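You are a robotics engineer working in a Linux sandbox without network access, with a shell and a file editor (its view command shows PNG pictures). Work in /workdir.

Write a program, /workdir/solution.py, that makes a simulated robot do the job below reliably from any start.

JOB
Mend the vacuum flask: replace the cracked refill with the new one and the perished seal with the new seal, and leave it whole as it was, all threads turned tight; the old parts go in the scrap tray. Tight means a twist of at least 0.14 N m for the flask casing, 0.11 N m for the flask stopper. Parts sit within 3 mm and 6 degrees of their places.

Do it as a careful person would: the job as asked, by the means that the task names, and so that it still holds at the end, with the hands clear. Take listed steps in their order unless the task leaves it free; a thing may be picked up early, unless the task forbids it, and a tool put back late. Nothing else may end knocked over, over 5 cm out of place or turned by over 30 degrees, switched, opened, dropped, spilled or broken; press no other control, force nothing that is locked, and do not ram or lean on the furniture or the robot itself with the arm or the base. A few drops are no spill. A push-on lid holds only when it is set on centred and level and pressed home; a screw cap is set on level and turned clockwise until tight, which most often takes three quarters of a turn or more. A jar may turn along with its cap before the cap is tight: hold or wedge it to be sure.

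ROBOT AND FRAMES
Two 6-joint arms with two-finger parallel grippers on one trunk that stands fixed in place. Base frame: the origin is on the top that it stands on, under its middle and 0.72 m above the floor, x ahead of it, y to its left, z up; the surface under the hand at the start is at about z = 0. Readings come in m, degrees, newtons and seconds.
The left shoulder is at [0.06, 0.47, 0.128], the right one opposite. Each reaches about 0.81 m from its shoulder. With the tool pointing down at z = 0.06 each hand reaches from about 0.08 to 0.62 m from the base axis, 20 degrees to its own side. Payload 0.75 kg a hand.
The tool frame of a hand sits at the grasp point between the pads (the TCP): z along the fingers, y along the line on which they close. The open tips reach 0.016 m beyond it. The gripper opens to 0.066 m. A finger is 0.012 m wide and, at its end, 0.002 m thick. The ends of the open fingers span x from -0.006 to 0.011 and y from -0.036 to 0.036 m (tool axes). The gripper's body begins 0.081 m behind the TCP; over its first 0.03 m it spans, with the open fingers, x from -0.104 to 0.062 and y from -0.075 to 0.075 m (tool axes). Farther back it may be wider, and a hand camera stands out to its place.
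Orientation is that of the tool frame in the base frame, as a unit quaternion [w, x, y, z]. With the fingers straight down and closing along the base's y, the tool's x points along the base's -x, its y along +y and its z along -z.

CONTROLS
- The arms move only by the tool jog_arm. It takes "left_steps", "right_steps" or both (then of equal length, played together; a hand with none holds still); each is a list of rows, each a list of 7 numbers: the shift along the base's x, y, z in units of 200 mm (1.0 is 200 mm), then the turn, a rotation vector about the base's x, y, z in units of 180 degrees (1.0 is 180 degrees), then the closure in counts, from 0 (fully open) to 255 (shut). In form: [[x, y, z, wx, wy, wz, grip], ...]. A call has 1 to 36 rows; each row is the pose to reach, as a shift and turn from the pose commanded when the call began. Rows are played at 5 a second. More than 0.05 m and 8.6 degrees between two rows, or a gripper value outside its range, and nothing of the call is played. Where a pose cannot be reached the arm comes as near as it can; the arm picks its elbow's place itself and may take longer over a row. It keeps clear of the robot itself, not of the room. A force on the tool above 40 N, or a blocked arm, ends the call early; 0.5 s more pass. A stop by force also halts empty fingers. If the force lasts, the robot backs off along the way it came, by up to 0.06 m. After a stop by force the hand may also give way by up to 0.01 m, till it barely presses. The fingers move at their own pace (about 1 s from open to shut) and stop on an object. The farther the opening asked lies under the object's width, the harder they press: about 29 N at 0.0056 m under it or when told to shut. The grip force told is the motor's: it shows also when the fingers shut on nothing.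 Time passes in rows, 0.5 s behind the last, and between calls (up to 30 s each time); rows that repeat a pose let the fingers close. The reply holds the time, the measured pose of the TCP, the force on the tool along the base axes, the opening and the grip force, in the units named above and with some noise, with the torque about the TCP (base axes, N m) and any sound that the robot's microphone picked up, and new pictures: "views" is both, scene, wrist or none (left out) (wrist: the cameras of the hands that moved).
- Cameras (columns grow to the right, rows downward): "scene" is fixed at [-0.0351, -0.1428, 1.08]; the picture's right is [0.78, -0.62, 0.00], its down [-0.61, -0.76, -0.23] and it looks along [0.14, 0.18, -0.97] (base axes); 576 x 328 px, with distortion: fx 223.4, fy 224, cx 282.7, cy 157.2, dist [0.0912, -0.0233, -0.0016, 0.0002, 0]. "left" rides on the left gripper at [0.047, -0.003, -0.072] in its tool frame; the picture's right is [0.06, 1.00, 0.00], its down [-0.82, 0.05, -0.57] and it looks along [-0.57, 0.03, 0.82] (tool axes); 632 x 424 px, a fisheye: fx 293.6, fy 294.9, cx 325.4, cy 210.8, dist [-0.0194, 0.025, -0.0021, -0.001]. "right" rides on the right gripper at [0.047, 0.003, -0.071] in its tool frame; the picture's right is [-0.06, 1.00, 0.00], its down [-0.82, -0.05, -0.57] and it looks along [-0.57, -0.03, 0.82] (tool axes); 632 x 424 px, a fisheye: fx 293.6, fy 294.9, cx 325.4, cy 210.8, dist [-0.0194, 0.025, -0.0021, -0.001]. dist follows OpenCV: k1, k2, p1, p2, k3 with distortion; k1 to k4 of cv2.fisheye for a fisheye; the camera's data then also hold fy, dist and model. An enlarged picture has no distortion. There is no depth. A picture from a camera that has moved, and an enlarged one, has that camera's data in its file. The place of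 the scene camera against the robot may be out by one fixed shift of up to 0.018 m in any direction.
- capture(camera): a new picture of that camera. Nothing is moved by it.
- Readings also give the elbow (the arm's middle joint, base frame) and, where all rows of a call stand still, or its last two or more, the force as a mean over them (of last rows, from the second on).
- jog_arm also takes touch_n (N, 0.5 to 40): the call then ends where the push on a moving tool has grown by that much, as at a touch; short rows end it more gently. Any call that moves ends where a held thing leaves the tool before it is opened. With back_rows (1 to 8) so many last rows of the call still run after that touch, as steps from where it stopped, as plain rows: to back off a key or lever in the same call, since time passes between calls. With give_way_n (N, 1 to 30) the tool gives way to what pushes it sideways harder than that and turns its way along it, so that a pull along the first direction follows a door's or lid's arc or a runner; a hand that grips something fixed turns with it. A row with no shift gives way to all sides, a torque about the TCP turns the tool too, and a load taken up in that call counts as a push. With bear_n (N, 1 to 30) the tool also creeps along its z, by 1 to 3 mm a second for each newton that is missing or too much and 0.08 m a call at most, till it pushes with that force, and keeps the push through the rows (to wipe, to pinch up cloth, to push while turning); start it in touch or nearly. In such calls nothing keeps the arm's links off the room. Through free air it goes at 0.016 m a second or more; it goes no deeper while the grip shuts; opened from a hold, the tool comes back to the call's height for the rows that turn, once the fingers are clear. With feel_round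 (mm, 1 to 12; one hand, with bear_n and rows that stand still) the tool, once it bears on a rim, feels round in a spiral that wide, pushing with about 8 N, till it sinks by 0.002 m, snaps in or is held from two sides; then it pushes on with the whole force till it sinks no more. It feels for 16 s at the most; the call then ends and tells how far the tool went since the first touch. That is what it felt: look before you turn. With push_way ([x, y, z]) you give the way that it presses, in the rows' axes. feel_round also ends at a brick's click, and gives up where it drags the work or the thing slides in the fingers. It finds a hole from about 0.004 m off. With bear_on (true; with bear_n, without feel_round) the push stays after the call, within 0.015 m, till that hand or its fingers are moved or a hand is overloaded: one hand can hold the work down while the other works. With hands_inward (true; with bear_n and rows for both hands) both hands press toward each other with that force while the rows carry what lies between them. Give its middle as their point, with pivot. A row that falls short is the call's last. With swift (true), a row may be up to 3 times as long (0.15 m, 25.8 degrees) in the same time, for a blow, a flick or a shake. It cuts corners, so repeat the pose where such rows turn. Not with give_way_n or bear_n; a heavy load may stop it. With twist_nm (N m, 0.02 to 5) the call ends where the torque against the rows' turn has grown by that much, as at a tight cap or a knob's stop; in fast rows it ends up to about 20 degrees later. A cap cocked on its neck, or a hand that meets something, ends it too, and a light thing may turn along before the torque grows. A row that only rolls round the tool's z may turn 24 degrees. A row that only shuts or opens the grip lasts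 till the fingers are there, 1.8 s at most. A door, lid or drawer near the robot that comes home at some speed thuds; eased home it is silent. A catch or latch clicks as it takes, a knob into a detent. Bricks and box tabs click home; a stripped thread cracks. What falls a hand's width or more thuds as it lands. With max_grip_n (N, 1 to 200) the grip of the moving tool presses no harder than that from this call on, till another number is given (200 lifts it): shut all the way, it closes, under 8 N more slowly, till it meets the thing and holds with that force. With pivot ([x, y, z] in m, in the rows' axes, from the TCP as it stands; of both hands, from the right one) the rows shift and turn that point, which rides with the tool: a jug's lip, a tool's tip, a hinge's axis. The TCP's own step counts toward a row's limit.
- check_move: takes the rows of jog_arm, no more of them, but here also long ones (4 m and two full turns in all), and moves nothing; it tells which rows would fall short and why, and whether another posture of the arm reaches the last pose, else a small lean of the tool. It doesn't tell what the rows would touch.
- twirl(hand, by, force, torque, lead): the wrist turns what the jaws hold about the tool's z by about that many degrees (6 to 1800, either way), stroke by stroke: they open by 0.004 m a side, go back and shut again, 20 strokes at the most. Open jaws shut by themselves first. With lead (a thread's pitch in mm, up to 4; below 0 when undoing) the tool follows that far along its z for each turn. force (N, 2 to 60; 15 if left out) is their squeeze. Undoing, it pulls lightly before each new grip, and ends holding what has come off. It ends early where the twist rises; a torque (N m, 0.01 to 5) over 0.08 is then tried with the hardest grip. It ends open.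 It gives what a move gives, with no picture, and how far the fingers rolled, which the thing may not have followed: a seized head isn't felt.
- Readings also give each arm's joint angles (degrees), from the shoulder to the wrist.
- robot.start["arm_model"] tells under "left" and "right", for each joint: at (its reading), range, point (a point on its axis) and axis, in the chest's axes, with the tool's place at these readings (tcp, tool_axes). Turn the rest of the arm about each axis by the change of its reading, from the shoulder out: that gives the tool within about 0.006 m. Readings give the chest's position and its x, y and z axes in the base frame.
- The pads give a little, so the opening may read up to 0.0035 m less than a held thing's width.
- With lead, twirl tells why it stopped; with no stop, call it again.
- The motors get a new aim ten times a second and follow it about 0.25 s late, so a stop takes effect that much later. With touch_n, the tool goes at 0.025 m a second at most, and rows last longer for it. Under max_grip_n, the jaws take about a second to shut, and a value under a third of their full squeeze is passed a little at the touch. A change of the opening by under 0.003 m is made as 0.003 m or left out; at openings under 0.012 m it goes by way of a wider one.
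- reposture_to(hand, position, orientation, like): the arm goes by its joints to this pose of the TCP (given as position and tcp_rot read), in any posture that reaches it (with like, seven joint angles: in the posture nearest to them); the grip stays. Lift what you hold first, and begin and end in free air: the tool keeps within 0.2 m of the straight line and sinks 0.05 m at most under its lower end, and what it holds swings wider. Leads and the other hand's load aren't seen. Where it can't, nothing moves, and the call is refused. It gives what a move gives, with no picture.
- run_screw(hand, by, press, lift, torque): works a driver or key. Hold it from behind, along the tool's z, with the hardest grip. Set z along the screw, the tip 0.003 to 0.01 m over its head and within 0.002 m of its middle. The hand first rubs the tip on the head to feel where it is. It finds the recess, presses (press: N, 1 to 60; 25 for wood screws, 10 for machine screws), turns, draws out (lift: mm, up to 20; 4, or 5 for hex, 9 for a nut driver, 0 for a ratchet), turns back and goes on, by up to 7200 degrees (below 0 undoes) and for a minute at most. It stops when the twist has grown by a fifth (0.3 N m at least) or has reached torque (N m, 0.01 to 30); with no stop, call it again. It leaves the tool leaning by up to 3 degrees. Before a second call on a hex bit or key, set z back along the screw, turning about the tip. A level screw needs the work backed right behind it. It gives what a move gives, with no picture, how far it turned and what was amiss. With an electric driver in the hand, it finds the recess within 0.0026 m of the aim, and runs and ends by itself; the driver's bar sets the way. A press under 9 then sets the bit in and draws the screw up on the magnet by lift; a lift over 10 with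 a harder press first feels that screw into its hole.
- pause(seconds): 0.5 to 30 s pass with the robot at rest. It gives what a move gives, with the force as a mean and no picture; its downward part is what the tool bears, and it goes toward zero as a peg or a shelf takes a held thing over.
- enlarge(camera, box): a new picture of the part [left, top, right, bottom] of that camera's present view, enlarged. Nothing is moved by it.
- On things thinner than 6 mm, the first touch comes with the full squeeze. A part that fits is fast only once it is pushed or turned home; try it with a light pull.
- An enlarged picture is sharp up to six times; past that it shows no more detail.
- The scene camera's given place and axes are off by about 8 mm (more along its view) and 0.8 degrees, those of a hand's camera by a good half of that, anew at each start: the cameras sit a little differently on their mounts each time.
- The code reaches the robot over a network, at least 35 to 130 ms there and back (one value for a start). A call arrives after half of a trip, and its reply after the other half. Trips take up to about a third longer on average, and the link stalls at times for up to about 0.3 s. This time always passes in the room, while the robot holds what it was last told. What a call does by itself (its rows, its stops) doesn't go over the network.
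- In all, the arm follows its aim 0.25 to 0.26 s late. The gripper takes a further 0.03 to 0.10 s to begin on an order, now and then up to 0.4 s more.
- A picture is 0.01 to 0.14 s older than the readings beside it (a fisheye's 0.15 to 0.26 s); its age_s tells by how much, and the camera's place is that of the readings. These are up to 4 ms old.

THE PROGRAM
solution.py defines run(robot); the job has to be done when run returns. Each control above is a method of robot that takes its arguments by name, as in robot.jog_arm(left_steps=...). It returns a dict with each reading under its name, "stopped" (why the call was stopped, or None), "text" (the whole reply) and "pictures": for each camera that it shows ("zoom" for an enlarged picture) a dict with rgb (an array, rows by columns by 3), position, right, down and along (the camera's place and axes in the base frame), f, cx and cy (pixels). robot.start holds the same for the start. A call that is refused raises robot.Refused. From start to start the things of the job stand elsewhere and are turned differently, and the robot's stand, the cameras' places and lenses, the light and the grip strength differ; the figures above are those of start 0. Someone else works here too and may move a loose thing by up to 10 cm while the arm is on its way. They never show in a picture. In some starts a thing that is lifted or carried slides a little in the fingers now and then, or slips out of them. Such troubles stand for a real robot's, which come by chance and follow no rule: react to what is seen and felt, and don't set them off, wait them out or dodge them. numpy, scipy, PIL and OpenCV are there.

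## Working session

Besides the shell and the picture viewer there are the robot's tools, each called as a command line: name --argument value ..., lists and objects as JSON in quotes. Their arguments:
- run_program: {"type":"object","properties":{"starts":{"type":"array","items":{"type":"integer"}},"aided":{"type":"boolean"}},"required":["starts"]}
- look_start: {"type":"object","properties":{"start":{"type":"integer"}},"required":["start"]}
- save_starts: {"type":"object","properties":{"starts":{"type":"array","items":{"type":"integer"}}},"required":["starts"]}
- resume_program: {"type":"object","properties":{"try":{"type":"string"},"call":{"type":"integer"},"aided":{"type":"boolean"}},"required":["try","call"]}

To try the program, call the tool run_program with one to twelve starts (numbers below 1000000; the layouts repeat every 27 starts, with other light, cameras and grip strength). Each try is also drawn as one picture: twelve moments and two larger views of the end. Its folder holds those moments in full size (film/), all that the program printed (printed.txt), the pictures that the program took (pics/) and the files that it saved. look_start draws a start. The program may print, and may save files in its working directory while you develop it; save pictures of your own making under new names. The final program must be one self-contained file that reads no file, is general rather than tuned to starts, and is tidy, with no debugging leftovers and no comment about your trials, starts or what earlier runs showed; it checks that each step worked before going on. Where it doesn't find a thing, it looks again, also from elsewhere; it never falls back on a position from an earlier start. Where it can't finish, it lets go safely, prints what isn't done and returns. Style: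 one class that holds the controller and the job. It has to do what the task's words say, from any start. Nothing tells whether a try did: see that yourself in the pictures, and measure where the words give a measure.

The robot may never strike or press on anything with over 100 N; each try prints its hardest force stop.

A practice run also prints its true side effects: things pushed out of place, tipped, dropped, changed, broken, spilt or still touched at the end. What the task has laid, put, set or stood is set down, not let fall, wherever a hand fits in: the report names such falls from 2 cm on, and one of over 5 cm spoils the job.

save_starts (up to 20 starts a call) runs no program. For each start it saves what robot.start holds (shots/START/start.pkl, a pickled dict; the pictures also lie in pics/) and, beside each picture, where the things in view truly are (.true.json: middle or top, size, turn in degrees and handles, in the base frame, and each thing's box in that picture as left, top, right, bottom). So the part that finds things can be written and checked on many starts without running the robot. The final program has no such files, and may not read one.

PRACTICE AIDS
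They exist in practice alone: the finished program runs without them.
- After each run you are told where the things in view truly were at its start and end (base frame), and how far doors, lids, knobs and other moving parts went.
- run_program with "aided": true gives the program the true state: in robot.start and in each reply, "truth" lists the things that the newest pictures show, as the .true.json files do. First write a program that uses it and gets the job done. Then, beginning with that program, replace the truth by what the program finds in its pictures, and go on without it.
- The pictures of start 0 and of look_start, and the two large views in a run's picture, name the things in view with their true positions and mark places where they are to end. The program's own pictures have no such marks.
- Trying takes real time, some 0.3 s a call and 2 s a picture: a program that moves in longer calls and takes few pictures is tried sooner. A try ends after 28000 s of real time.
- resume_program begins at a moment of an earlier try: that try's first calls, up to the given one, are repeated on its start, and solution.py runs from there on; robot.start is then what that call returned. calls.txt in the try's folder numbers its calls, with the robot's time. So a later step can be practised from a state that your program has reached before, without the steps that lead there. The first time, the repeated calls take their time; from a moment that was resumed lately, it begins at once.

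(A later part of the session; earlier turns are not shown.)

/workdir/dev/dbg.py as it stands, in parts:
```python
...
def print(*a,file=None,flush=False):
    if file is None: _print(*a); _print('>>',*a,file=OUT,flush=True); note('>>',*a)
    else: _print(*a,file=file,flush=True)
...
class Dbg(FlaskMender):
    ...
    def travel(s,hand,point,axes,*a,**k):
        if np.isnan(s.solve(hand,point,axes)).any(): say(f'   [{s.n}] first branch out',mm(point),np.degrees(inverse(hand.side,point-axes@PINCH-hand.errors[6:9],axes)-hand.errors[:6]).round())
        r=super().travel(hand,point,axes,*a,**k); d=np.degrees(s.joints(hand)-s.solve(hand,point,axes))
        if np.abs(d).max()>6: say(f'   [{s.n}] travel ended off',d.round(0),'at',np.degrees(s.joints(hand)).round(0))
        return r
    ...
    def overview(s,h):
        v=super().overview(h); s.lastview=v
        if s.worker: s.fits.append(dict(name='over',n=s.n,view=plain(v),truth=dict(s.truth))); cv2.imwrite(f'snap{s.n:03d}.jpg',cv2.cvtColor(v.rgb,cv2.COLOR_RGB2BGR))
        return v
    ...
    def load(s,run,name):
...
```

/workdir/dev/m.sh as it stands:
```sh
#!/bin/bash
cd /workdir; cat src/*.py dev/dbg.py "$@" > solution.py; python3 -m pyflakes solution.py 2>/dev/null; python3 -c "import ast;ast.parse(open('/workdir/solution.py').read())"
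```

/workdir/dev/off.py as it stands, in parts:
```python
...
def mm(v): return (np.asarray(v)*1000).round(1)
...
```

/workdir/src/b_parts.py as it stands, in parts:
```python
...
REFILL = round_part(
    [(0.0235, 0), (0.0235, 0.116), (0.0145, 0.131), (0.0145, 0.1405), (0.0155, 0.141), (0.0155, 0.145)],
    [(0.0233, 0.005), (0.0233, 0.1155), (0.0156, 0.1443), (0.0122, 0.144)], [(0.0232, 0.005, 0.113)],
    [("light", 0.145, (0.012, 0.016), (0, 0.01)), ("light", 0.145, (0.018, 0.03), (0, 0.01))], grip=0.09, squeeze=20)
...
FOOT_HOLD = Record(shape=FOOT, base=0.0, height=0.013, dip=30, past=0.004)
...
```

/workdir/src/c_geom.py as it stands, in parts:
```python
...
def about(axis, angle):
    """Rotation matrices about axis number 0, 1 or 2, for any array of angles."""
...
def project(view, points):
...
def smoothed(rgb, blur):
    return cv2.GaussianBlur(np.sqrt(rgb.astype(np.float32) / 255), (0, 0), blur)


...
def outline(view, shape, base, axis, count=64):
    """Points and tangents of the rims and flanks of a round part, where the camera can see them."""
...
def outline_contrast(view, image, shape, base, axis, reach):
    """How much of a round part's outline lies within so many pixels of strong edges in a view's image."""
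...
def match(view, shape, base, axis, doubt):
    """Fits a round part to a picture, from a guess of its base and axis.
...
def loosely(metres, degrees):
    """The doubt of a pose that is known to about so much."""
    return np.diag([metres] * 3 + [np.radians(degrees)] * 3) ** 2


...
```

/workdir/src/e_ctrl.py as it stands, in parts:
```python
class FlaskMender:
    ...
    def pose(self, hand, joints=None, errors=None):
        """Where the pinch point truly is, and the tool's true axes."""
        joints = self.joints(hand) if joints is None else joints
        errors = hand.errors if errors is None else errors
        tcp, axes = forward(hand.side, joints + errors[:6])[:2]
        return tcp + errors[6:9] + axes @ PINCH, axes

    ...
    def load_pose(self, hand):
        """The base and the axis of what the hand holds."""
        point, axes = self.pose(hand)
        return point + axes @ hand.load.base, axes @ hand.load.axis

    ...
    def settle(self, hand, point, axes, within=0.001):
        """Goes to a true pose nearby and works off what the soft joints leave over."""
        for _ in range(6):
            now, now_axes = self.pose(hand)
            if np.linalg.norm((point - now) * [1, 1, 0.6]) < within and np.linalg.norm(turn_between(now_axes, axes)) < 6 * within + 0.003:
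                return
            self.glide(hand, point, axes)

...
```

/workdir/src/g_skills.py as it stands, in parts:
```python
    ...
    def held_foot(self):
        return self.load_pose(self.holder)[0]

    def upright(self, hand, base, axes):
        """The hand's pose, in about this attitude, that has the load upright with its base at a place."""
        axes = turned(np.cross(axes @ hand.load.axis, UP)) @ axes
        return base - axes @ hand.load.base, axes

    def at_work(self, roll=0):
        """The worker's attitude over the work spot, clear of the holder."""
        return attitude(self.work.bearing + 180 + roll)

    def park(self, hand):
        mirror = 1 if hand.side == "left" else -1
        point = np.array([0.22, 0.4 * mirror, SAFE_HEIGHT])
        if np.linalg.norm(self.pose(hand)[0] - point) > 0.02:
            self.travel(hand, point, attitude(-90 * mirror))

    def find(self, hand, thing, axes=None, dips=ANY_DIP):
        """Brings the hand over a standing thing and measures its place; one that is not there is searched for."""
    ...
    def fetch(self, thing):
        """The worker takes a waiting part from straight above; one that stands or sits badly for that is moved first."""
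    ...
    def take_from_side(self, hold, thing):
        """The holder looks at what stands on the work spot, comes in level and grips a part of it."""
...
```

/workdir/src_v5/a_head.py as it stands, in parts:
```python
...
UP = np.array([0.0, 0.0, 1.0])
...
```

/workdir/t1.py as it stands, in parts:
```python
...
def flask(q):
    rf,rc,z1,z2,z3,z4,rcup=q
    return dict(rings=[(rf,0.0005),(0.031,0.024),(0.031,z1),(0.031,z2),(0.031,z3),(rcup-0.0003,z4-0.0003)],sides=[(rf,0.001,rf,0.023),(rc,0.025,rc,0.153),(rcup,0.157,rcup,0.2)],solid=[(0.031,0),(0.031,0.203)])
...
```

```bash
cd /workdir; cat dev/dbg.py; ls runs | tail -30; df -h /workdir | tail -1; ls runs/054_start19 | head -20; cat dev/o.sh
```

```text
import pickle, os, time, traceback
np.set_printoptions(precision=4, suppress=True, linewidth=200)
OUT=open('out.txt','w'); LOG=open('more.txt','w')
def say(*a): print(*a,file=OUT,flush=True); note(*a)
_print=print
def note(*a): _print(*a,file=LOG,flush=True)
def print(*a,file=None,flush=False):
    if file is None: _print(*a); _print('>>',*a,file=OUT,flush=True); note('>>',*a)
    else: _print(*a,file=file,flush=True)
def mm(v): return (np.asarray(v)*1000).round(1)
SHAPES=dict(FLASK=FLASK,CASING=CASING,REFILL=REFILL,NEW_SEAL=NEW_SEAL,OLD_SEAL=OLD_SEAL,SEALED=SEALED,UNSEALED=UNSEALED,FOOT=FOOT)
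for _k,_v in SHAPES.items(): _v.key=_k
class Dbg(FlaskMender):
    skip=()
    def __init__(s,robot):
        s.n=0; s.k=0; s.truth={}; s.log=[]; s.fits=[]; s.quiet=False; s.was={}
        if 'left' not in (robot.start.get('pictures') or {}) or 'right' not in robot.start['pictures']: robot.start['pictures']=pickle.load(open('/workdir/shots/0/start.pkl','rb'))['pictures']
        super().__init__(robot); s.note(robot.start)
    def note(s,r):
        for t in r.get('truth') or []:
            if 'centre' in t:
                n=t['name']; old=s.truth.get(n); s.truth[n]=t
                if old and np.linalg.norm(np.subtract(old['centre'],t['centre']))>0.012 and not any(h.load and apart(s.pose(h)[0],np.array(t['centre']))<0.05 for h in s.hands): (say if n in('flask foot','scrap tray') or old['foot_top_z'][0]<0.003 else note)(f'   ~~ [{s.n}] {n} moved',old['centre'],t['centre'],'tilt',t['tilt'])
    def call(s,control,**kw):
        s.n+=1
        try: r=super().call(control,**kw)
        except s.robot.Refused as e: say(f'   !! [{s.n}] REFUSED',control,str(e)[:300]); raise
        s.note(r); s.log.append((s.n,control,kw,{k:v for k,v in r.items() if k not in('pictures','text')}))
        odd=[x[:110] for x in r['text'].split('\n') if not x.startswith(('left_','right_','chest','time_s','left joints','right joints','truth','stops so far')) and 'times; it has' not in x and x.strip() and x!='taken']
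        if odd: (note if 'torque grew' in odd[0] and len(odd)==1 else say)(f'   !! [{s.n}]',control,odd)
        return r
    def show(s,h,tag='',out=say):
        L=s.reading; p,R=s.pose(h); n=h.side
        out(f"[{s.n}] {tag} {n[0]} p={mm(p)} z={np.degrees(R[:2,2]).round(1)} F={L[n+'_ft_force']} T={L[n+'_wrist_torque']} o={L[n+'_opening']} gf={L[n+'_grip_force']}")
    def tr(s,*names,out=say):
        for n,t in s.truth.items():
            if any(a in n for a in names) and 'carton' not in n: out('   T',n,t['centre'],'yaw',t['yaw'],'tilt',t['tilt'],t['foot_top_z'])
    def snap(s,h,tag=None):
        s.call('pause',seconds=0.5); r=s.call('capture',camera=h if isinstance(h,str) else h.side); rgb=list(r['pictures'].values())[0]['rgb']
        cv2.imwrite(f'snap{s.n:03d}{tag or ""}.jpg',cv2.cvtColor(rgb,cv2.COLOR_RGB2BGR))
    def keep(s,h,points,margin,tag):
        v=s.close_up(h,np.array(points),margin); cv2.imwrite(f'snap{s.n:03d}{tag}.jpg',cv2.cvtColor(v.rgb,cv2.COLOR_RGB2BGR)); s.fits.append(dict(name=tag,n=s.n,view=plain(v),truth=dict(s.truth))); return v
    def plan_route(s,hand,goal,ignore=()):
        c,g=super().plan_route(hand,goal,ignore)
        if g<0.008: (say if g<-0.005 else note)(f'   [{s.n}] route {hand.side} gap {g*1000:.0f} to',mm(s.pose(hand,goal)[0]))
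        return c,g
    def travel(s,hand,point,axes,*a,**k):
        if np.isnan(s.solve(hand,point,axes)).any(): say(f'   [{s.n}] first branch out',mm(point),np.degrees(inverse(hand.side,point-axes@PINCH-hand.errors[6:9],axes)-hand.errors[:6]).round())
        r=super().travel(hand,point,axes,*a,**k); d=np.degrees(s.joints(hand)-s.solve(hand,point,axes))
        if np.abs(d).max()>6: say(f'   [{s.n}] travel ended off',d.round(0),'at',np.degrees(s.joints(hand)).round(0))
        return r
    def casing_height(s):
        h=super().casing_height(); note(f'   [{s.n}] casing edge {h*1000:.1f}'); return h
    def grip(s,h,width,force=200):
        super().grip(h,width,force)
        if not width: s.show(h,'grip',note)
    def push_down(s,h,point,*a,**k):
        r=super().push_down(h,point,*a,**k); s.show(h,f'pushed {r} off {mm(s.pose(h)[0]-point)}',note); return r
    def press_top(s,*a):
        r=super().press_top(*a); note(f'   [{s.n}] proud',mm(r)); return r
    def overview(s,h):
        v=super().overview(h); s.lastview=v
        if s.worker: s.fits.append(dict(name='over',n=s.n,view=plain(v),truth=dict(s.truth))); cv2.imwrite(f'snap{s.n:03d}.jpg',cv2.cvtColor(v.rgb,cv2.COLOR_RGB2BGR))
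        return v
    def place_tray(s,*a):
        super().place_tray(*a); t=s.truth.get('scrap tray'); e=mm(s.tray.place[:2]-t['centre'][:2]) if t else np.zeros(2)
        (say if np.abs(e).max()>20 else note)(f'   [{s.n}] tray merit {s.tray.merit:.2f} err',e,t and (s.tray.bearing-t['yaw'])%180-90)
    def debug_slid(s,view,hand,found,fits):
        b=s.load_pose(hand)[0]; (say if np.linalg.norm(found.base-b)>0.006 else note)(f'   [{s.n}] slid? {hand.load.shape.key} best {found.share:.2f} {found.rim_share:.2f} off',mm(found.base-b),f'stay {fits[-1].share:.2f} {fits[-1].rim_share:.2f}')
        s.fits.append(dict(name='slid'+hand.load.shape.key,n=s.n,view=plain(view),base=found.base,axis=found.axis,place=b,truth=dict(s.truth),pose=s.pose(hand),load=(hand.load.base,hand.load.axis)))
    def debug_middle(s,view,found):
        m=found.base+found.axis*(FLASK.grip-found.base[2]); (say if found.share<0.65 else note)(f'   [{s.n}] middle {found.share:.2f} off',mm(m-s.flask.place)[:2],'base z',mm(found.base[2]),'tilt',np.degrees(found.axis[:2]).round(1),'hand',mm(s.pose(s.worker)[0]-m))
    def debug_neck(s,base,axis): note(f'   [{s.n}] on neck',mm(base-s.flask.place-SEAL_SEAT*UP),np.degrees(axis[:2]).round(1)); s.tr('new seal','new refill',out=note)
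    def debug_stage(s,view,thing,shares):
        (note if shares[0]>shares[1]+0.15 and thing is s.seal else say)(f'   [{s.n}] stage {thing.name}',np.round(shares,2)); cv2.imwrite(f'snap{s.n:03d}.jpg',cv2.cvtColor(view.rgb,cv2.COLOR_RGB2BGR))
    def debug_fallen(s,thing,fits): say(f'   [{s.n}] fallen',[(round(f.share,2),mm(f.middle).round().tolist(),round(bearing_of(f.axis))) for f in fits])
    def debug_twists(s,t): note('   twists',t)
    def debug_trouble(s):
        note(traceback.format_exc()); say(f'   [{s.n}] at',' < '.join(f.name for f in traceback.extract_tb(__import__('sys').exc_info()[2])[:0:-1] if f.name!='require'))
        for h in s.hands: s.show(h,out=note)
        s.tr('flask','refill','seal',out=note); s.troubles=getattr(s,'troubles',0)+1
        if s.troubles>MAXTROUBLE: raise KeyboardInterrupt
    def debug_peak(s,thing,place,merit): note(f'   peak {thing.name}',mm(place),round(merit,2))
    def debug_surprise(s,x):
        if x>12 and not s.quiet: (say if x>25 else note)(f'      [{s.n}] surprise {x:.0f}')
    def debug_fit(s,view,thing,found,shape=None):
        s.quiet=view.fisheye is not None
        if s.quiet: return
        s.k+=1; im=cv2.cvtColor(view.rgb,cv2.COLOR_RGB2BGR).copy(); shape=shape or thing.shape
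        for p in project(view,outline(view,shape,found.base,found.axis)[0]): cv2.circle(im,(int(p[0]*8),int(p[1]*8)),9,(0,255,0),-1,cv2.LINE_AA,3)
        cv2.imwrite(f'fit{s.n:03d}.jpg',im); h=shape.height
        (say if found.share<0.66 else note)(f'   [{s.n}] fit {view.hand.side[0]} {shape.key} {found.share:.2f} off',mm(found.base+found.axis*h-thing.place-UP*h),'tilt',np.degrees(found.axis[:2]).round(1))
        s.fits.append(dict(name=shape.key,n=s.n,view=plain(view),base=found.base,axis=found.axis,place=thing.place.copy(),truth=dict(s.truth)))
    def debug_load(s,view,carrier,found):
        b,a=s.load_pose(carrier); shape=carrier.load.shape; im=cv2.cvtColor(view.rgb,cv2.COLOR_RGB2BGR).copy()
        for p in project(view,outline(view,shape,found.base,found.axis)[0]): cv2.circle(im,(int(p[0]*8),int(p[1]*8)),9,(0,255,0),-1,cv2.LINE_AA,3)
        cv2.imwrite(f'fit{s.n:03d}.jpg',im)
        (say if found.share<0.7 or np.linalg.norm(found.base-b)>0.004 else note)(f'   [{s.n}] load {view.hand.side[0]} sees {shape.key} {found.share:.2f} {found.rim_share:.2f} off',mm(found.base-b),'tilt',np.degrees(found.axis[:2]).round(1),'was',np.degrees(a[:2]).round(1))
        s.fits.append(dict(name='load'+shape.key,n=s.n,view=plain(view),base=found.base,axis=found.axis,place=b,truth=dict(s.truth)))
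    def save(s,name):
        d={k:v for k,v in vars(s).items() if k not in('robot','log','fits','reading','skip','lastview','troubles','play')}
        pickle.dump(d,open(f'state_{name}.pkl','wb')); note(f'== saved {name} at call {s.n} t={s.reading["time_s"]}'); s.marks=getattr(s,'marks',[])+[f'{name[:14]} {s.n}']
    def load(s,run,name):
        import glob
        vars(s).update(pickle.load(open(glob.glob(f'/workdir/runs/{run}/state_{name}.pkl')[0],'rb'))); s.marks=[]; s.in_trouble=False
        for h in s.hands:
            h.errors=s.belief[h.slots[0]:h.slots[-1]+1]
            if h.load: h.load.shape=SHAPES[h.load.shape.key]
        for t in s.things: t.place=s.belief[t.slots[0]:t.slots[-1]+1]; t.shape=SHAPES[t.shape.key]; t.stage=dict((a,c) for a,b,c in THINGS)[t.name]; t.lying=getattr(t,'lying',None)
        if s.work and not hasattr(s.work,'side'): s.work.side=1
        for v in s.overviews:
            if not hasattr(v,'table_colour'): v.table_colour=v.hand.table_colour
        s.skip=name
    def attempt(s,step,*a):
        if s.skip:
            if step.__name__==s.skip: s.skip=()
            return True
        r=super().attempt(step,*a)
        if r: s.save(step.__name__); s.tr('flask','refill','seal',out=note)
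        if step.__name__==UNTIL: raise KeyboardInterrupt
        return r
    def dump(s): pickle.dump(dict(log=s.log,fits=s.fits),open('log.pkl','wb')); say('| '+', '.join(getattr(s,'marks',[])),'| calls',s.n,'t',s.reading['time_s'])
def plain(v): return {k:(x.side if k=='hand' else None if k=='load' else x) for k,x in vars(v).items()}
MAXTROUBLE=4; UNTIL=None
def run(robot):
    s=Dbg(robot)
    try: main(s)
    except KeyboardInterrupt: pass
    except Exception: say(traceback.format_exc()[-900:])
    s.dump()
FAULTS=[]
def with_faults(s):
    """FAULTS: list of dict(name, when(s,hand,base), mode)"""
    orig=s.play
    def play(hand,poses,closure=None,**o):
        f=next((f for f in FAULTS if hand.load and hand.load.thing.name==f['name']),None)
        if f and closure is None and len(poses):
            q=s.joints(hand)
            for k,(p,a) in enumerate(poses):
                j=inverse(hand.side,p,a,q[3]); pt,ax=s.pose(hand,j); base=pt+ax@hand.load.base
                if f['when'](s,hand,base):
                    FAULTS.remove(f); tcp,axes=s.read_pose(hand); part=[x for pair in zip([(tcp,axes),*poses[:k+3]],poses[:k+3]) for x in poses_between(*pair,0.048,0.145)][-36:]
                    w=closure_for(min(WIDEST,s.opening(hand)+0.012))
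                    rows=[[*((p-tcp)/0.2).tolist(),*(turn_between(axes,a)/np.pi).tolist(),SHUT if i<len(part)-3 else w] for i,(p,a) in enumerate(part)]
                    s.call('jog_arm',**{hand.side+'_steps':rows},views='none'); s.call('pause',seconds=1.0); orig(hand,[s.read_pose(hand)],SHUT)
                    say(f'   [{s.n}] FAULT dropped {f["name"]} at',mm(base)); s.call('capture',camera='scene'); s.tr(f['name'].split()[-1],'cup')
                    raise RuntimeError('the held thing left the tool')
        return orig(hand,poses,closure,**o)
    s.play=play

def knock(s,h,t,bearing,far=0.075):
    ax=attitude(bearing_of(t.place-SHOULDER[h.side])); p=t.place+UP*(t.shape.height-0.025)-toward(bearing)*(t.shape.radius+0.03)
    s.grip(h,0); s.travel(h,p+0.07*UP,ax); s.glide(h,p,ax); s.nudge(h,toward(bearing)*(0.03+far),step=0.01); s.nudge(h,0.08*UP); s.grip(h,WIDEST); s.call('capture',camera='scene'); say(f'[{s.n}] knocked'); s.tr(t.name.split()[-1],'cup')
043_start7
043_start8
044_start11
044_start12
044_start13
044_start14
044_start15
044_start17
044_start2
044_start3
045_start14
046_start11
046_start13
046_start14
046_start2
047_start11
048_start11
049_start11
050_start11
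051_start11
052_start11
053_start1
053_start13
053_start14
053_start16
053_start18
053_start19
053_start6
053_start9
054_start19
/dev/vda        252G  8.9G   73G  11% /
calls.txt
film
film.png
fit317.jpg
fit321.jpg
fit335.jpg
fit339.jpg
fit359.jpg
fit364.jpg
fit377.jpg
fit383.jpg
fit403.jpg
fit408.jpg
fit424.jpg
fit430.jpg
fit449.jpg
fit453.jpg
fit469.jpg
fit475.jpg
fit495.jpg
#!/bin/bash
# brief logs of a batch
cd /workdir; for d in runs/$1_start*; do echo "#### ${d##*/}"; grep -v "^>> The \(casing is tight\|flask is mended\)\|surprise" $d/out.txt | cut -c1-${2:-170}; done
```

```bash
cd /workdir; for r in 053_start6 053_start16 053_start18 053_start19 046_start11; do tail -1 runs/$r/out.txt | cut -c1-330; done
cat > dev/t_ref.py <<'E'
def main(s):
    s.load(RUN,'scrap_old_seal'); s.n=CALL; h=s.worker; flask=s.flask
    s.find(h,flask); s.park(h); s.take_from_side(FOOT_HOLD,flask); s.fetch(s.refill)
    s.travel(h,*s.upright(h,flask.place+UP*0.1,s.at_work()))
    for z in (0.1,0.085,0.07,0.055,0.045):
        s.settle(h,*s.upright(h,s.held_foot()+UP*z,s.at_work()))
        for viewer in (s.holder,h)[:2 if z in (0.1,0.055) else 1]:
            v=s.overview(viewer); s.fits[-1].update(name='ref'+('own' if viewer is h else 'holder'),base=s.load_pose(h)[0],axis=s.load_pose(h)[1],pose=s.pose(h),load=(h.load.base,h.load.axis),z=z)
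E
echo "RUN,CALL='053_start19',490" > dev/args.py; dev/m.sh dev/t_ref.py dev/args.py
```

```text
| look_around 40, grip_flask 100, unscrew_casing 246, park_casing 277, pull_old_seal 336, scrap_old_refi 435, scrap_old_seal 504, fit_new_refill 586, fit_new_seal 645, put_casing_on 696, tighten_casing 785, finish 819 | calls 819 t 1029.1
| look_around 40, grip_flask 151, unscrew_casing 292, park_casing 322, pull_old_seal 385, scrap_old_refi 415, scrap_old_seal 455, fit_new_refill 525, fit_new_seal 588, put_casing_on 646, tighten_casing 740, finish 770 | calls 770 t 936.8
| look_around 40, grip_flask 104, unscrew_casing 230, park_casing 261, pull_old_seal 326, scrap_old_refi 420, scrap_old_seal 496, fit_new_refill 566, fit_new_seal 642, put_casing_on 719, tighten_casing 825, finish 859 | calls 859 t 1076.9
| look_around 40, grip_flask 143, unscrew_casing 284, park_casing 314, pull_old_seal 375, scrap_old_refi 405, scrap_old_seal 490, fit_new_refill 560, fit_new_seal 624, put_casing_on 695, tighten_casing 783, finish 814 | calls 814 t 991.5
| look_around 42, grip_flask 102, unscrew_casing 243, park_casing 274, pull_old_seal 318, scrap_old_refi 347, scrap_old_seal 425, fit_new_refill 493, fit_new_seal 555, put_casing_on 615, tighten_casing 764, finish 797 | calls 797 t 1007.5
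```

resume_program --try "053_start19" --call 490 --aided true

```text
start 19: the program ran to its end; ended at 686 s after 65 calls; force stops 0; side effects: vac foot is still touched; vac refill is still touched; picture: runs/055_start19/film.png
truly, at the start (base frame, m): flask foot middle [0.118, -0.031, 0.018], turned -107.0 degrees; new refill middle [0.212, -0.064, 0.073], turned 64.0 degrees; new seal middle [0.059, -0.116, 0.006], turned -112.0 degrees; flask casing middle [0.118, -0.031, 0.103], turned -107.0 degrees; flask cup middle [0.118, -0.031, 0.179], turned -107.0 degrees; scrap tray top [0.076, 0.212, 0.004], turned -87.0 degrees; leaflet middle [0.435, 0.118, 0.133], turned -80.0 degrees; scrap tray middle [0.076, 0.212, 0.015], turned -87.0 degrees; carton of flask cups middle [0.54, -0.5, 0.045], turned -85.0 degrees; mug middle [0.55, -0.27, 0.048], turned 110.0 degrees
truly, at the end (base frame, m): flask foot middle [0.21, -0.194, 0.018], turned -138.0 degrees; new refill middle [0.21, -0.193, 0.118], turned 43.0 degrees; new seal middle [0.059, -0.116, 0.006], turned -112.0 degrees; flask casing middle [0.211, -0.311, 0.079], turned 177.0 degrees; flask cup middle [0.211, -0.311, 0.155], turned 177.0 degrees; cracked refill middle [0.093, 0.196, 0.028], turned 96.0 degrees; perished seal middle [0.084, 0.255, 0.01], turned 29.0 degrees; scrap tray top [0.081, 0.213, 0.004], turned -87.0 degrees; mug middle [0.55, -0.27, 0.048], turned 110.0 degrees; leaflet middle [0.435, 0.118, 0.133], turned -80.0 degrees; scrap tray middle [0.081, 0.213, 0.015], turned -87.0 degrees
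```

```bash
cd /workdir; cat runs/055_start19/out.txt; ls runs/055_start19/snap*; python3 - <<'E'
import cv2,glob,numpy as np
fs=sorted(glob.glob('/workdir/runs/055_start19/snap*.jpg'))
ims=[cv2.resize(cv2.imread(f),(474,318)) for f in fs]
while len(ims)%4: ims.append(np.zeros_like(ims[0]))
cv2.imwrite('/workdir/v/a.png',np.vstack([np.hstack(ims[i:i+4]) for i in range(0,len(ims),4)]))
E
echo "RUN,CALL='053_start6',504" > dev/args.py; dev/m.sh dev/t_ref.py dev/args.py
```

```text
|  | calls 555 t 686.4
runs/055_start19/snap529.jpg
runs/055_start19/snap531.jpg
runs/055_start19/snap537.jpg
runs/055_start19/snap542.jpg
runs/055_start19/snap546.jpg
runs/055_start19/snap548.jpg
runs/055_start19/snap555.jpg
```

View /workdir/v/a.png

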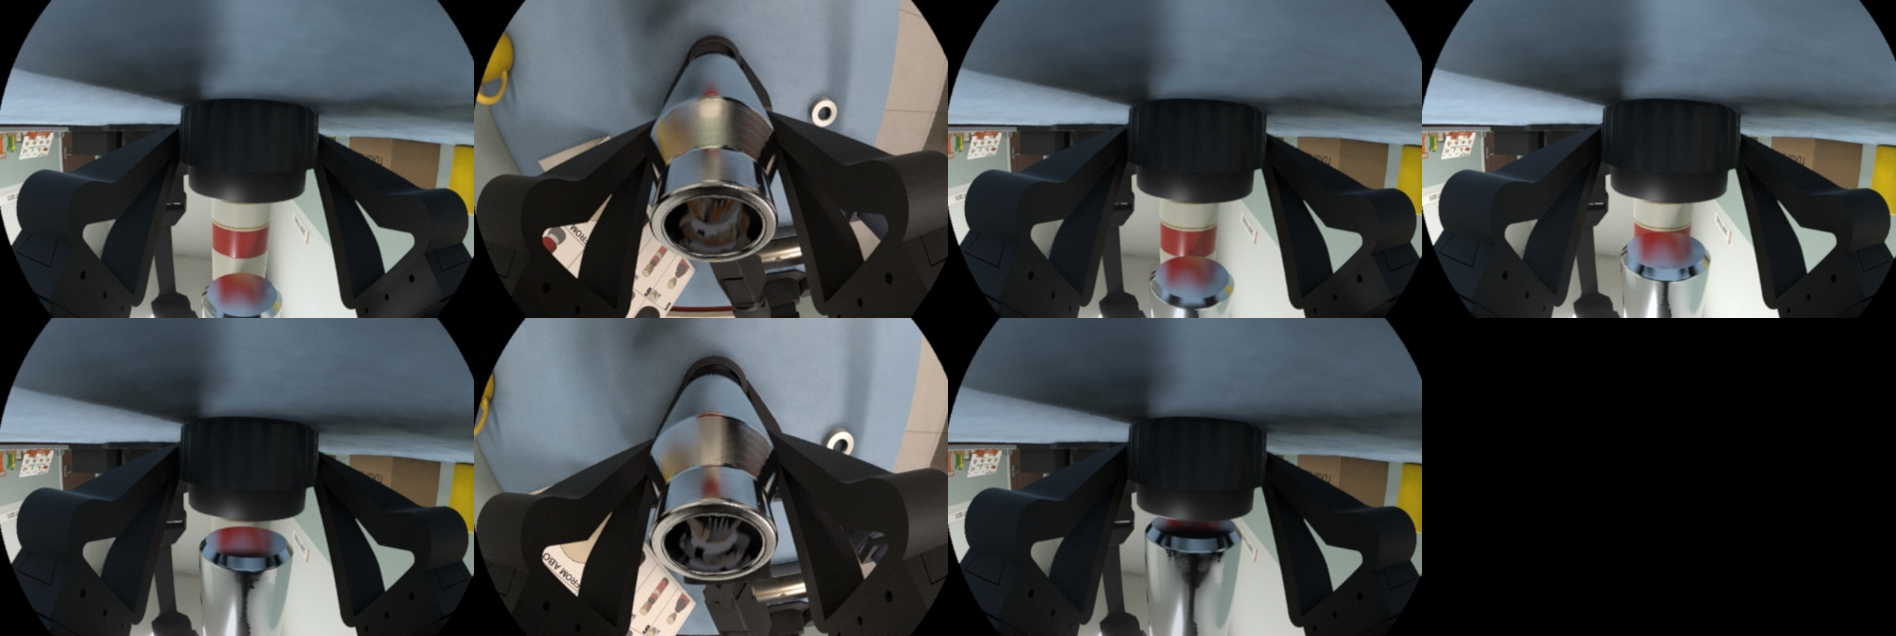

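```bash
cd /workdir/dev; cat off.py; cat > x8.py <<'E'
from off import *
import sys
def V(d):
    v=Record(**d); return v
def drawfit(v,shape,base,axis,z=2):
    im=cv2.resize(cv2.cvtColor(v.rgb,cv2.COLOR_RGB2BGR),None,fx=z,fy=z,interpolation=cv2.INTER_CUBIC)
    for p in project(v,outline(v,shape,base,axis)[0]): cv2.circle(im,(int((p[0]+.5)*z*8),int((p[1]+.5)*z*8)),9,(0,255,0),-1,cv2.LINE_AA,3)
    return im
if __name__=='__main__':
    ims=[]
    for f in pickle.load(open('/workdir/runs/055_start19/log.pkl','rb'))['fits']:
        if f['name']=='refown':
            v=V(f['view']); v.screens=v.screens[:-1]
            r=match(v,REFILL,f['base'],f['axis'],loosely(0.001,1)); print(round(r.share,2),round(r.rim_share,2),mm(r.base-f['base']),f['truth']['new refill']['centre'],f['base'])
            ims+=[drawfit(v,REFILL,f['base'],f['axis'])[:,400:900],drawfit(v,REFILL,r.base,r.axis)[:,400:900]]
    cv2.imwrite('/workdir/v/a.png',np.hstack(ims))
E
python3 x8.py
```

```text
import sys,glob,pickle
sys.path.insert(0,'/workdir')
src=''.join(open(f).read() for f in sorted(glob.glob('/workdir/src/*.py')))
exec(compile(src,'src','exec'))
from mont import mont
np.set_printoptions(precision=4, suppress=True, linewidth=200)
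def mm(v): return (np.asarray(v)*1000).round(1)
SURV=sorted(glob.glob('/workdir/runs/02[01]_start*/survey.pkl'))
def load(f):
    d=pickle.load(open(f,'rb')); d['views']=[Record(**v) for v in d['views']]; return d
def bgr(a): return cv2.cvtColor(a,cv2.COLOR_RGB2BGR).copy()
0.87 0.79 [ 0.6 -0.7  0.1] [0.211, -0.193, 0.172] [ 0.2182 -0.1866  0.0996]
0.74 0.72 [ 0.7 -1.   0.2] [0.211, -0.193, 0.126] [ 0.2189 -0.1869  0.0539]
```

View /workdir/v/a.png

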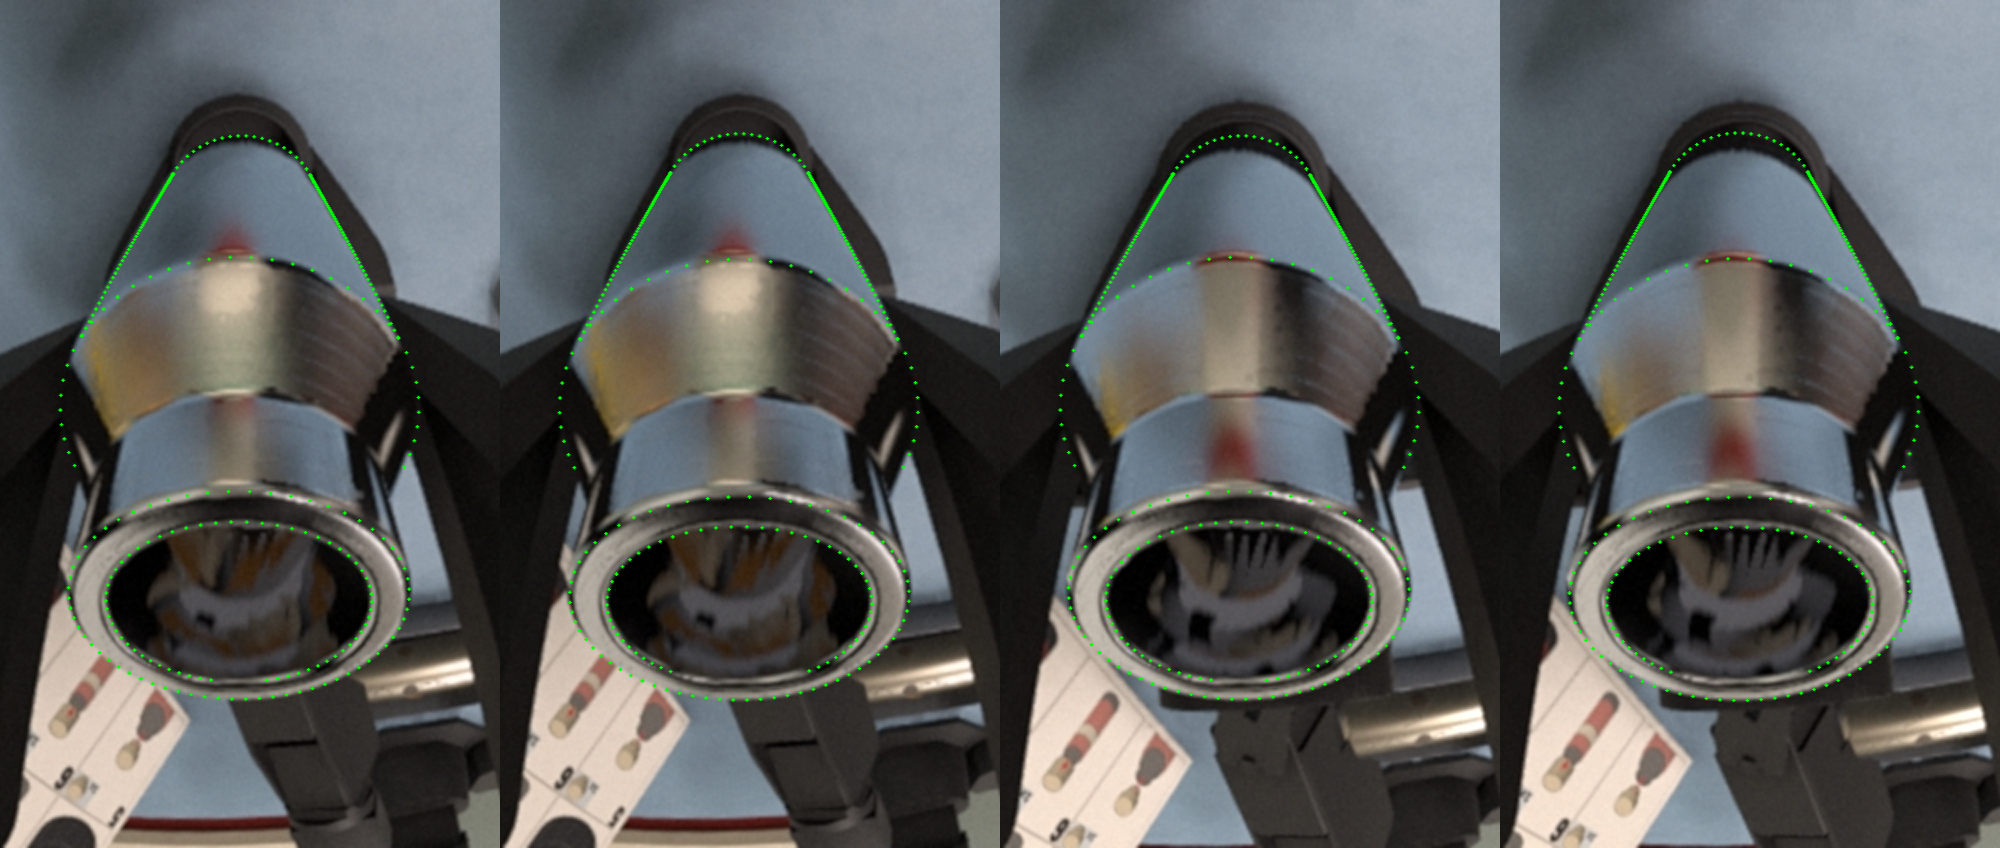

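```bash
cd /workdir/dev; cat ../runs/054_start19/out.txt | cut -c1-150 | tail -32; cat > x9.py <<'E'
from x8 import *
ims=[]
for f in pickle.load(open('/workdir/runs/054_start19/log.pkl','rb'))['fits']:
    if f['name']=='slidREFILL':
        v=V(f['view']); point,axes=f['pose']; lb,la=f['load']; shape=REFILL
        T=f['truth']['new refill']; print(f['n'],'truth base z',T['foot_top_z'][0],'believed',f['place'][2].round(4), len(v.screens))
        image=smoothed(v.rgb,3.0); swings = axes @ about(1, np.radians(np.arange(-96, 97, 4))); out=[]
        for slide in np.arange(0, shape.height + lb @ la + 0.005, 0.005):
            poses = [(point + swing @ (lb - slide * la), swing @ la) for swing in swings]
            k=max(range(len(poses)), key=lambda k: outline_contrast(v, image, shape, *poses[k], 7))
            r=match(v, shape, *poses[k], loosely(0.002, 2)); r0=match(v,shape,*poses[24],loosely(0.002,2)); out.append(r0)
            print('   %2.0f sw %4d %.2f %.2f | straight %.2f %.2f dz %.1f'%(slide*1000,(k-24)*4,r.share,r.rim_share,r0.share,r0.rim_share,1000*(r0.base[2]-f['place'][2])))
        r=max(out,key=lambda r:r.rim_share); ims.append(drawfit(v,shape,r.base,r.axis)[:,400:900])
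cv2.imwrite('/workdir/v/a.png',np.hstack(ims[:4]))
print(len(ims))
E
python3 x9.py | head -80
```

```text
[511] new refill slid 0: base err [ 7.   4.3 -0.9]
   [514] load r sees REFILL 0.32 0.31 off [-4.6 -1.1  2.3] tilt [2.5 0.1] was [-0.1 -0.3]
   [514] load r sees REFILL 0.26 0.16 off [-40.5  13.9   8.1] tilt [11.7  0.6] was [-0.1 -0.3]
   [557] load r sees REFILL 0.24 0.18 off [-1.6  3.2  0.2] tilt [ 0.4 -0.5] was [-0.1 -0.1]
   [557] load r sees REFILL 0.55 0.44 off [-51.1  21.5   6. ] tilt [15.6 -3.6] was [-0.1 -0.1]
   [559] slid? REFILL best 0.58 0.61 off [-6.3  3.3 -9.4] stay 0.28 0.21
>> The new refill has slid in the fingers.
[560] new refill slid 8: base err [ 1.   8.4 -2.1]
   [563] load r sees REFILL 0.23 0.26 off [-11.2   2.6   1. ] tilt [ 4.5 -1.1] was [ 0.  -0.5]
   [563] load r sees REFILL 0.13 0.12 off [-21.8   5.2  -2. ] tilt [ 4.6 -6.3] was [ 0.  -0.5]
   [603] load r sees REFILL 0.58 0.14 off [ 0.1 -1.3 -0.5] tilt [0.3 1. ] was [0.1 0.1]
   [603] load r sees REFILL 0.35 0.18 off [36.5 -2.3 -0.6] tilt [-7.6  0.6] was [0.1 0.1]
   [605] slid? REFILL best 0.51 0.44 off [120.1   2.9   5.5] stay 0.44 0.25
[606] new refill slid 18: base err [ 6.5  6.4 17.6]
   [609] load r sees REFILL 0.62 0.18 off [ 0.  -1.3 -1.1] tilt [ 0.2 -0.1] was [-0.1 -0.9]
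   [609] load r sees REFILL 0.26 0.17 off [38.9 -1.7  5.8] tilt [-10.3  -0.4] was [-0.1 -0.9]
   [611] slid? REFILL best 0.52 0.48 off [115.6  -2.4  12.2] stay 0.45 0.25
Traceback (most recent call last):
  File "solution.py", line 1988, in run
    try: main(s)
         ~~~~^^^
  File "solution.py", line 2020, in main
    spot=t.place.copy(); s.lift(h,t,t.place+UP*d); s.check_load(h); s.call('capture',camera='scene')
                         ~~~~~~^^^^^^^^^^^^^^^^^^
  File "solution.py", line 1331, in lift
    self.require(self.feels(hand, thing.shape), f"the fingers missed the {thing.name}")
    ~~~~~~~~~~~~^^^^^^^^^^^^^^^^^^^^^^^^^^^^^^^^^^^^^^^^^^^^^^^^^^^^^^^^^^^^^^^^^^^^^^^
  File "solution.py", line 603, in require
    raise RuntimeError(complaint)
RuntimeError: the fingers missed the new refill

|  | calls 647 t 751.3
510 truth base z 0.017 believed 0.0171 3
    0 sw   -4 0.57 0.62 | straight 0.63 0.78 dz -1.0
    5 sw  -60 0.33 0.22 | straight 0.55 0.66 dz -1.3
   10 sw  -88 0.27 0.11 | straight 0.51 0.46 dz -4.7
   15 sw  -88 0.36 0.20 | straight 0.40 0.33 dz -10.4
   20 sw  -60 0.36 0.26 | straight 0.43 0.35 dz -18.0
   25 sw  -48 0.37 0.29 | straight 0.45 0.39 dz -24.4
   30 sw  -56 0.35 0.25 | straight 0.42 0.37 dz -27.9
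   35 sw  -56 0.36 0.33 | straight 0.38 0.26 dz -32.7
   40 sw  -48 0.40 0.31 | straight 0.43 0.34 dz -35.6
   45 sw  -56 0.41 0.38 | straight 0.32 0.24 dz -43.5
   50 sw  -56 0.40 0.34 | straight 0.36 0.26 dz -52.5
   55 sw  -56 0.42 0.37 | straight 0.36 0.29 dz -56.9
   60 sw  -56 0.39 0.33 | straight 0.33 0.27 dz -60.5
516 truth base z 0.025 believed 0.0245 3
    0 sw   -4 0.53 0.61 | straight 0.60 0.74 dz -1.0
    5 sw    0 0.59 0.74 | straight 0.59 0.74 dz -1.0
   10 sw  -88 0.30 0.14 | straight 0.60 0.73 dz -1.0
   15 sw  -88 0.32 0.21 | straight 0.36 0.35 dz -10.4
   20 sw  -48 0.41 0.35 | straight 0.40 0.33 dz -21.5
   25 sw  -48 0.37 0.29 | straight 0.44 0.39 dz -24.7
   30 sw  -48 0.40 0.32 | straight 0.43 0.29 dz -31.8
   35 sw  -56 0.33 0.29 | straight 0.42 0.29 dz -32.3
   40 sw  -52 0.44 0.36 | straight 0.35 0.25 dz -35.3
   45 sw  -56 0.35 0.33 | straight 0.34 0.19 dz -47.8
   50 sw  -52 0.41 0.34 | straight 0.38 0.28 dz -51.1
   55 sw  -52 0.42 0.39 | straight 0.38 0.31 dz -59.2
   60 sw  -52 0.36 0.26 | straight 0.40 0.32 dz -59.3
559 truth base z 0.02 believed 0.0283 3
    0 sw  -72 0.27 0.15 | straight 0.57 0.57 dz -5.7
    5 sw   -4 0.43 0.46 | straight 0.60 0.70 dz -9.1
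   10 sw    0 0.58 0.61 | straight 0.58 0.61 dz -9.4
   15 sw  -76 0.28 0.13 | straight 0.60 0.72 dz -9.4
   20 sw  -48 0.41 0.29 | straight 0.40 0.36 dz -14.7
   25 sw  -48 0.46 0.32 | straight 0.42 0.26 dz -18.7
   30 sw  -48 0.46 0.32 | straight 0.41 0.33 dz -30.9
   35 sw  -48 0.50 0.38 | straight 0.36 0.33 dz -32.2
   40 sw  -48 0.41 0.29 | straight 0.33 0.29 dz -33.9
   45 sw  -48 0.48 0.32 | straight 0.40 0.29 dz -45.5
   50 sw  -48 0.47 0.27 | straight 0.41 0.37 dz -49.5
   55 sw  -48 0.49 0.31 | straight 0.45 0.38 dz -50.1
565 truth base z 0.027 believed 0.0259 3
    0 sw    0 0.72 0.69 | straight 0.72 0.69 dz 0.5
    5 sw    0 0.46 0.48 | straight 0.46 0.48 dz -3.4
   10 sw  -44 0.50 0.33 | straight 0.55 0.55 dz -3.7
   15 sw  -44 0.50 0.38 | straight 0.35 0.30 dz -11.9
   20 sw  -44 0.52 0.38 | straight 0.44 0.32 dz -13.6
   25 sw  -44 0.49 0.35 | straight 0.43 0.34 dz -22.3
   30 sw  -44 0.51 0.38 | straight 0.44 0.38 dz -23.1
   35 sw  -44 0.49 0.30 | straight 0.43 0.35 dz -27.3
   40 sw  -44 0.46 0.25 | straight 0.23 0.23 dz -36.3
   45 sw  -64 0.34 0.30 | straight 0.41 0.31 dz -44.5
605 truth base z 0.019 believed 0.0366 3
    0 sw  -64 0.40 0.25 | straight 0.45 0.33 dz 2.1
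    5 sw  -52 0.35 0.22 | straight 0.50 0.28 dz -6.2
   10 sw  -52 0.39 0.26 | straight 0.85 0.80 dz -18.8
   15 sw  -52 0.46 0.33 | straight 0.85 0.80 dz -18.8
   20 sw  -52 0.47 0.36 | straight 0.78 0.73 dz -19.9
   25 sw  -52 0.44 0.35 | straight 0.78 0.73 dz -19.9
   30 sw  -52 0.48 0.43 | straight 0.62 0.52 dz -27.3
   35 sw  -52 0.48 0.46 | straight 0.68 0.51 dz -32.6
   40 sw  -52 0.46 0.40 | straight 0.64 0.44 dz -39.6
   45 sw  -52 0.38 0.27 | straight 0.63 0.42 dz -39.7
   50 sw  -52 0.49 0.40 | straight 0.62 0.42 dz -55.9
   55 sw  -52 0.51 0.44 | straight 0.62 0.41 dz -55.9
611 truth base z 0.013 believed 0.0307 3
    0 sw  -64 0.33 0.22 | straight 0.46 0.27 dz -1.9
    5 sw  -52 0.35 0.23 | straight 0.54 0.38 dz -10.2
   10 sw  -52 0.41 0.32 | straight 0.84 0.80 dz -18.8
   15 sw  -52 0.38 0.28 | straight 0.84 0.80 dz -18.8
   20 sw  -52 0.43 0.27 | straight 0.83 0.79 dz -19.2
   25 sw  -52 0.46 0.36 | straight 0.82 0.78 dz -19.2
   30 sw  -52 0.50 0.43 | straight 0.56 0.49 dz -28.0
   35 sw  -52 0.49 0.42 | straight 0.64 0.44 dz -33.2
   40 sw  -52 0.49 0.39 | straight 0.64 0.43 dz -33.2
   45 sw  -52 0.44 0.36 | straight 0.61 0.40 dz -39.8
   50 sw  -52 0.52 0.48 | straight 0.62 0.41 dz -55.8
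   55 sw  -52 0.50 0.41 | straight 0.62 0.40 dz -56.0
6
```

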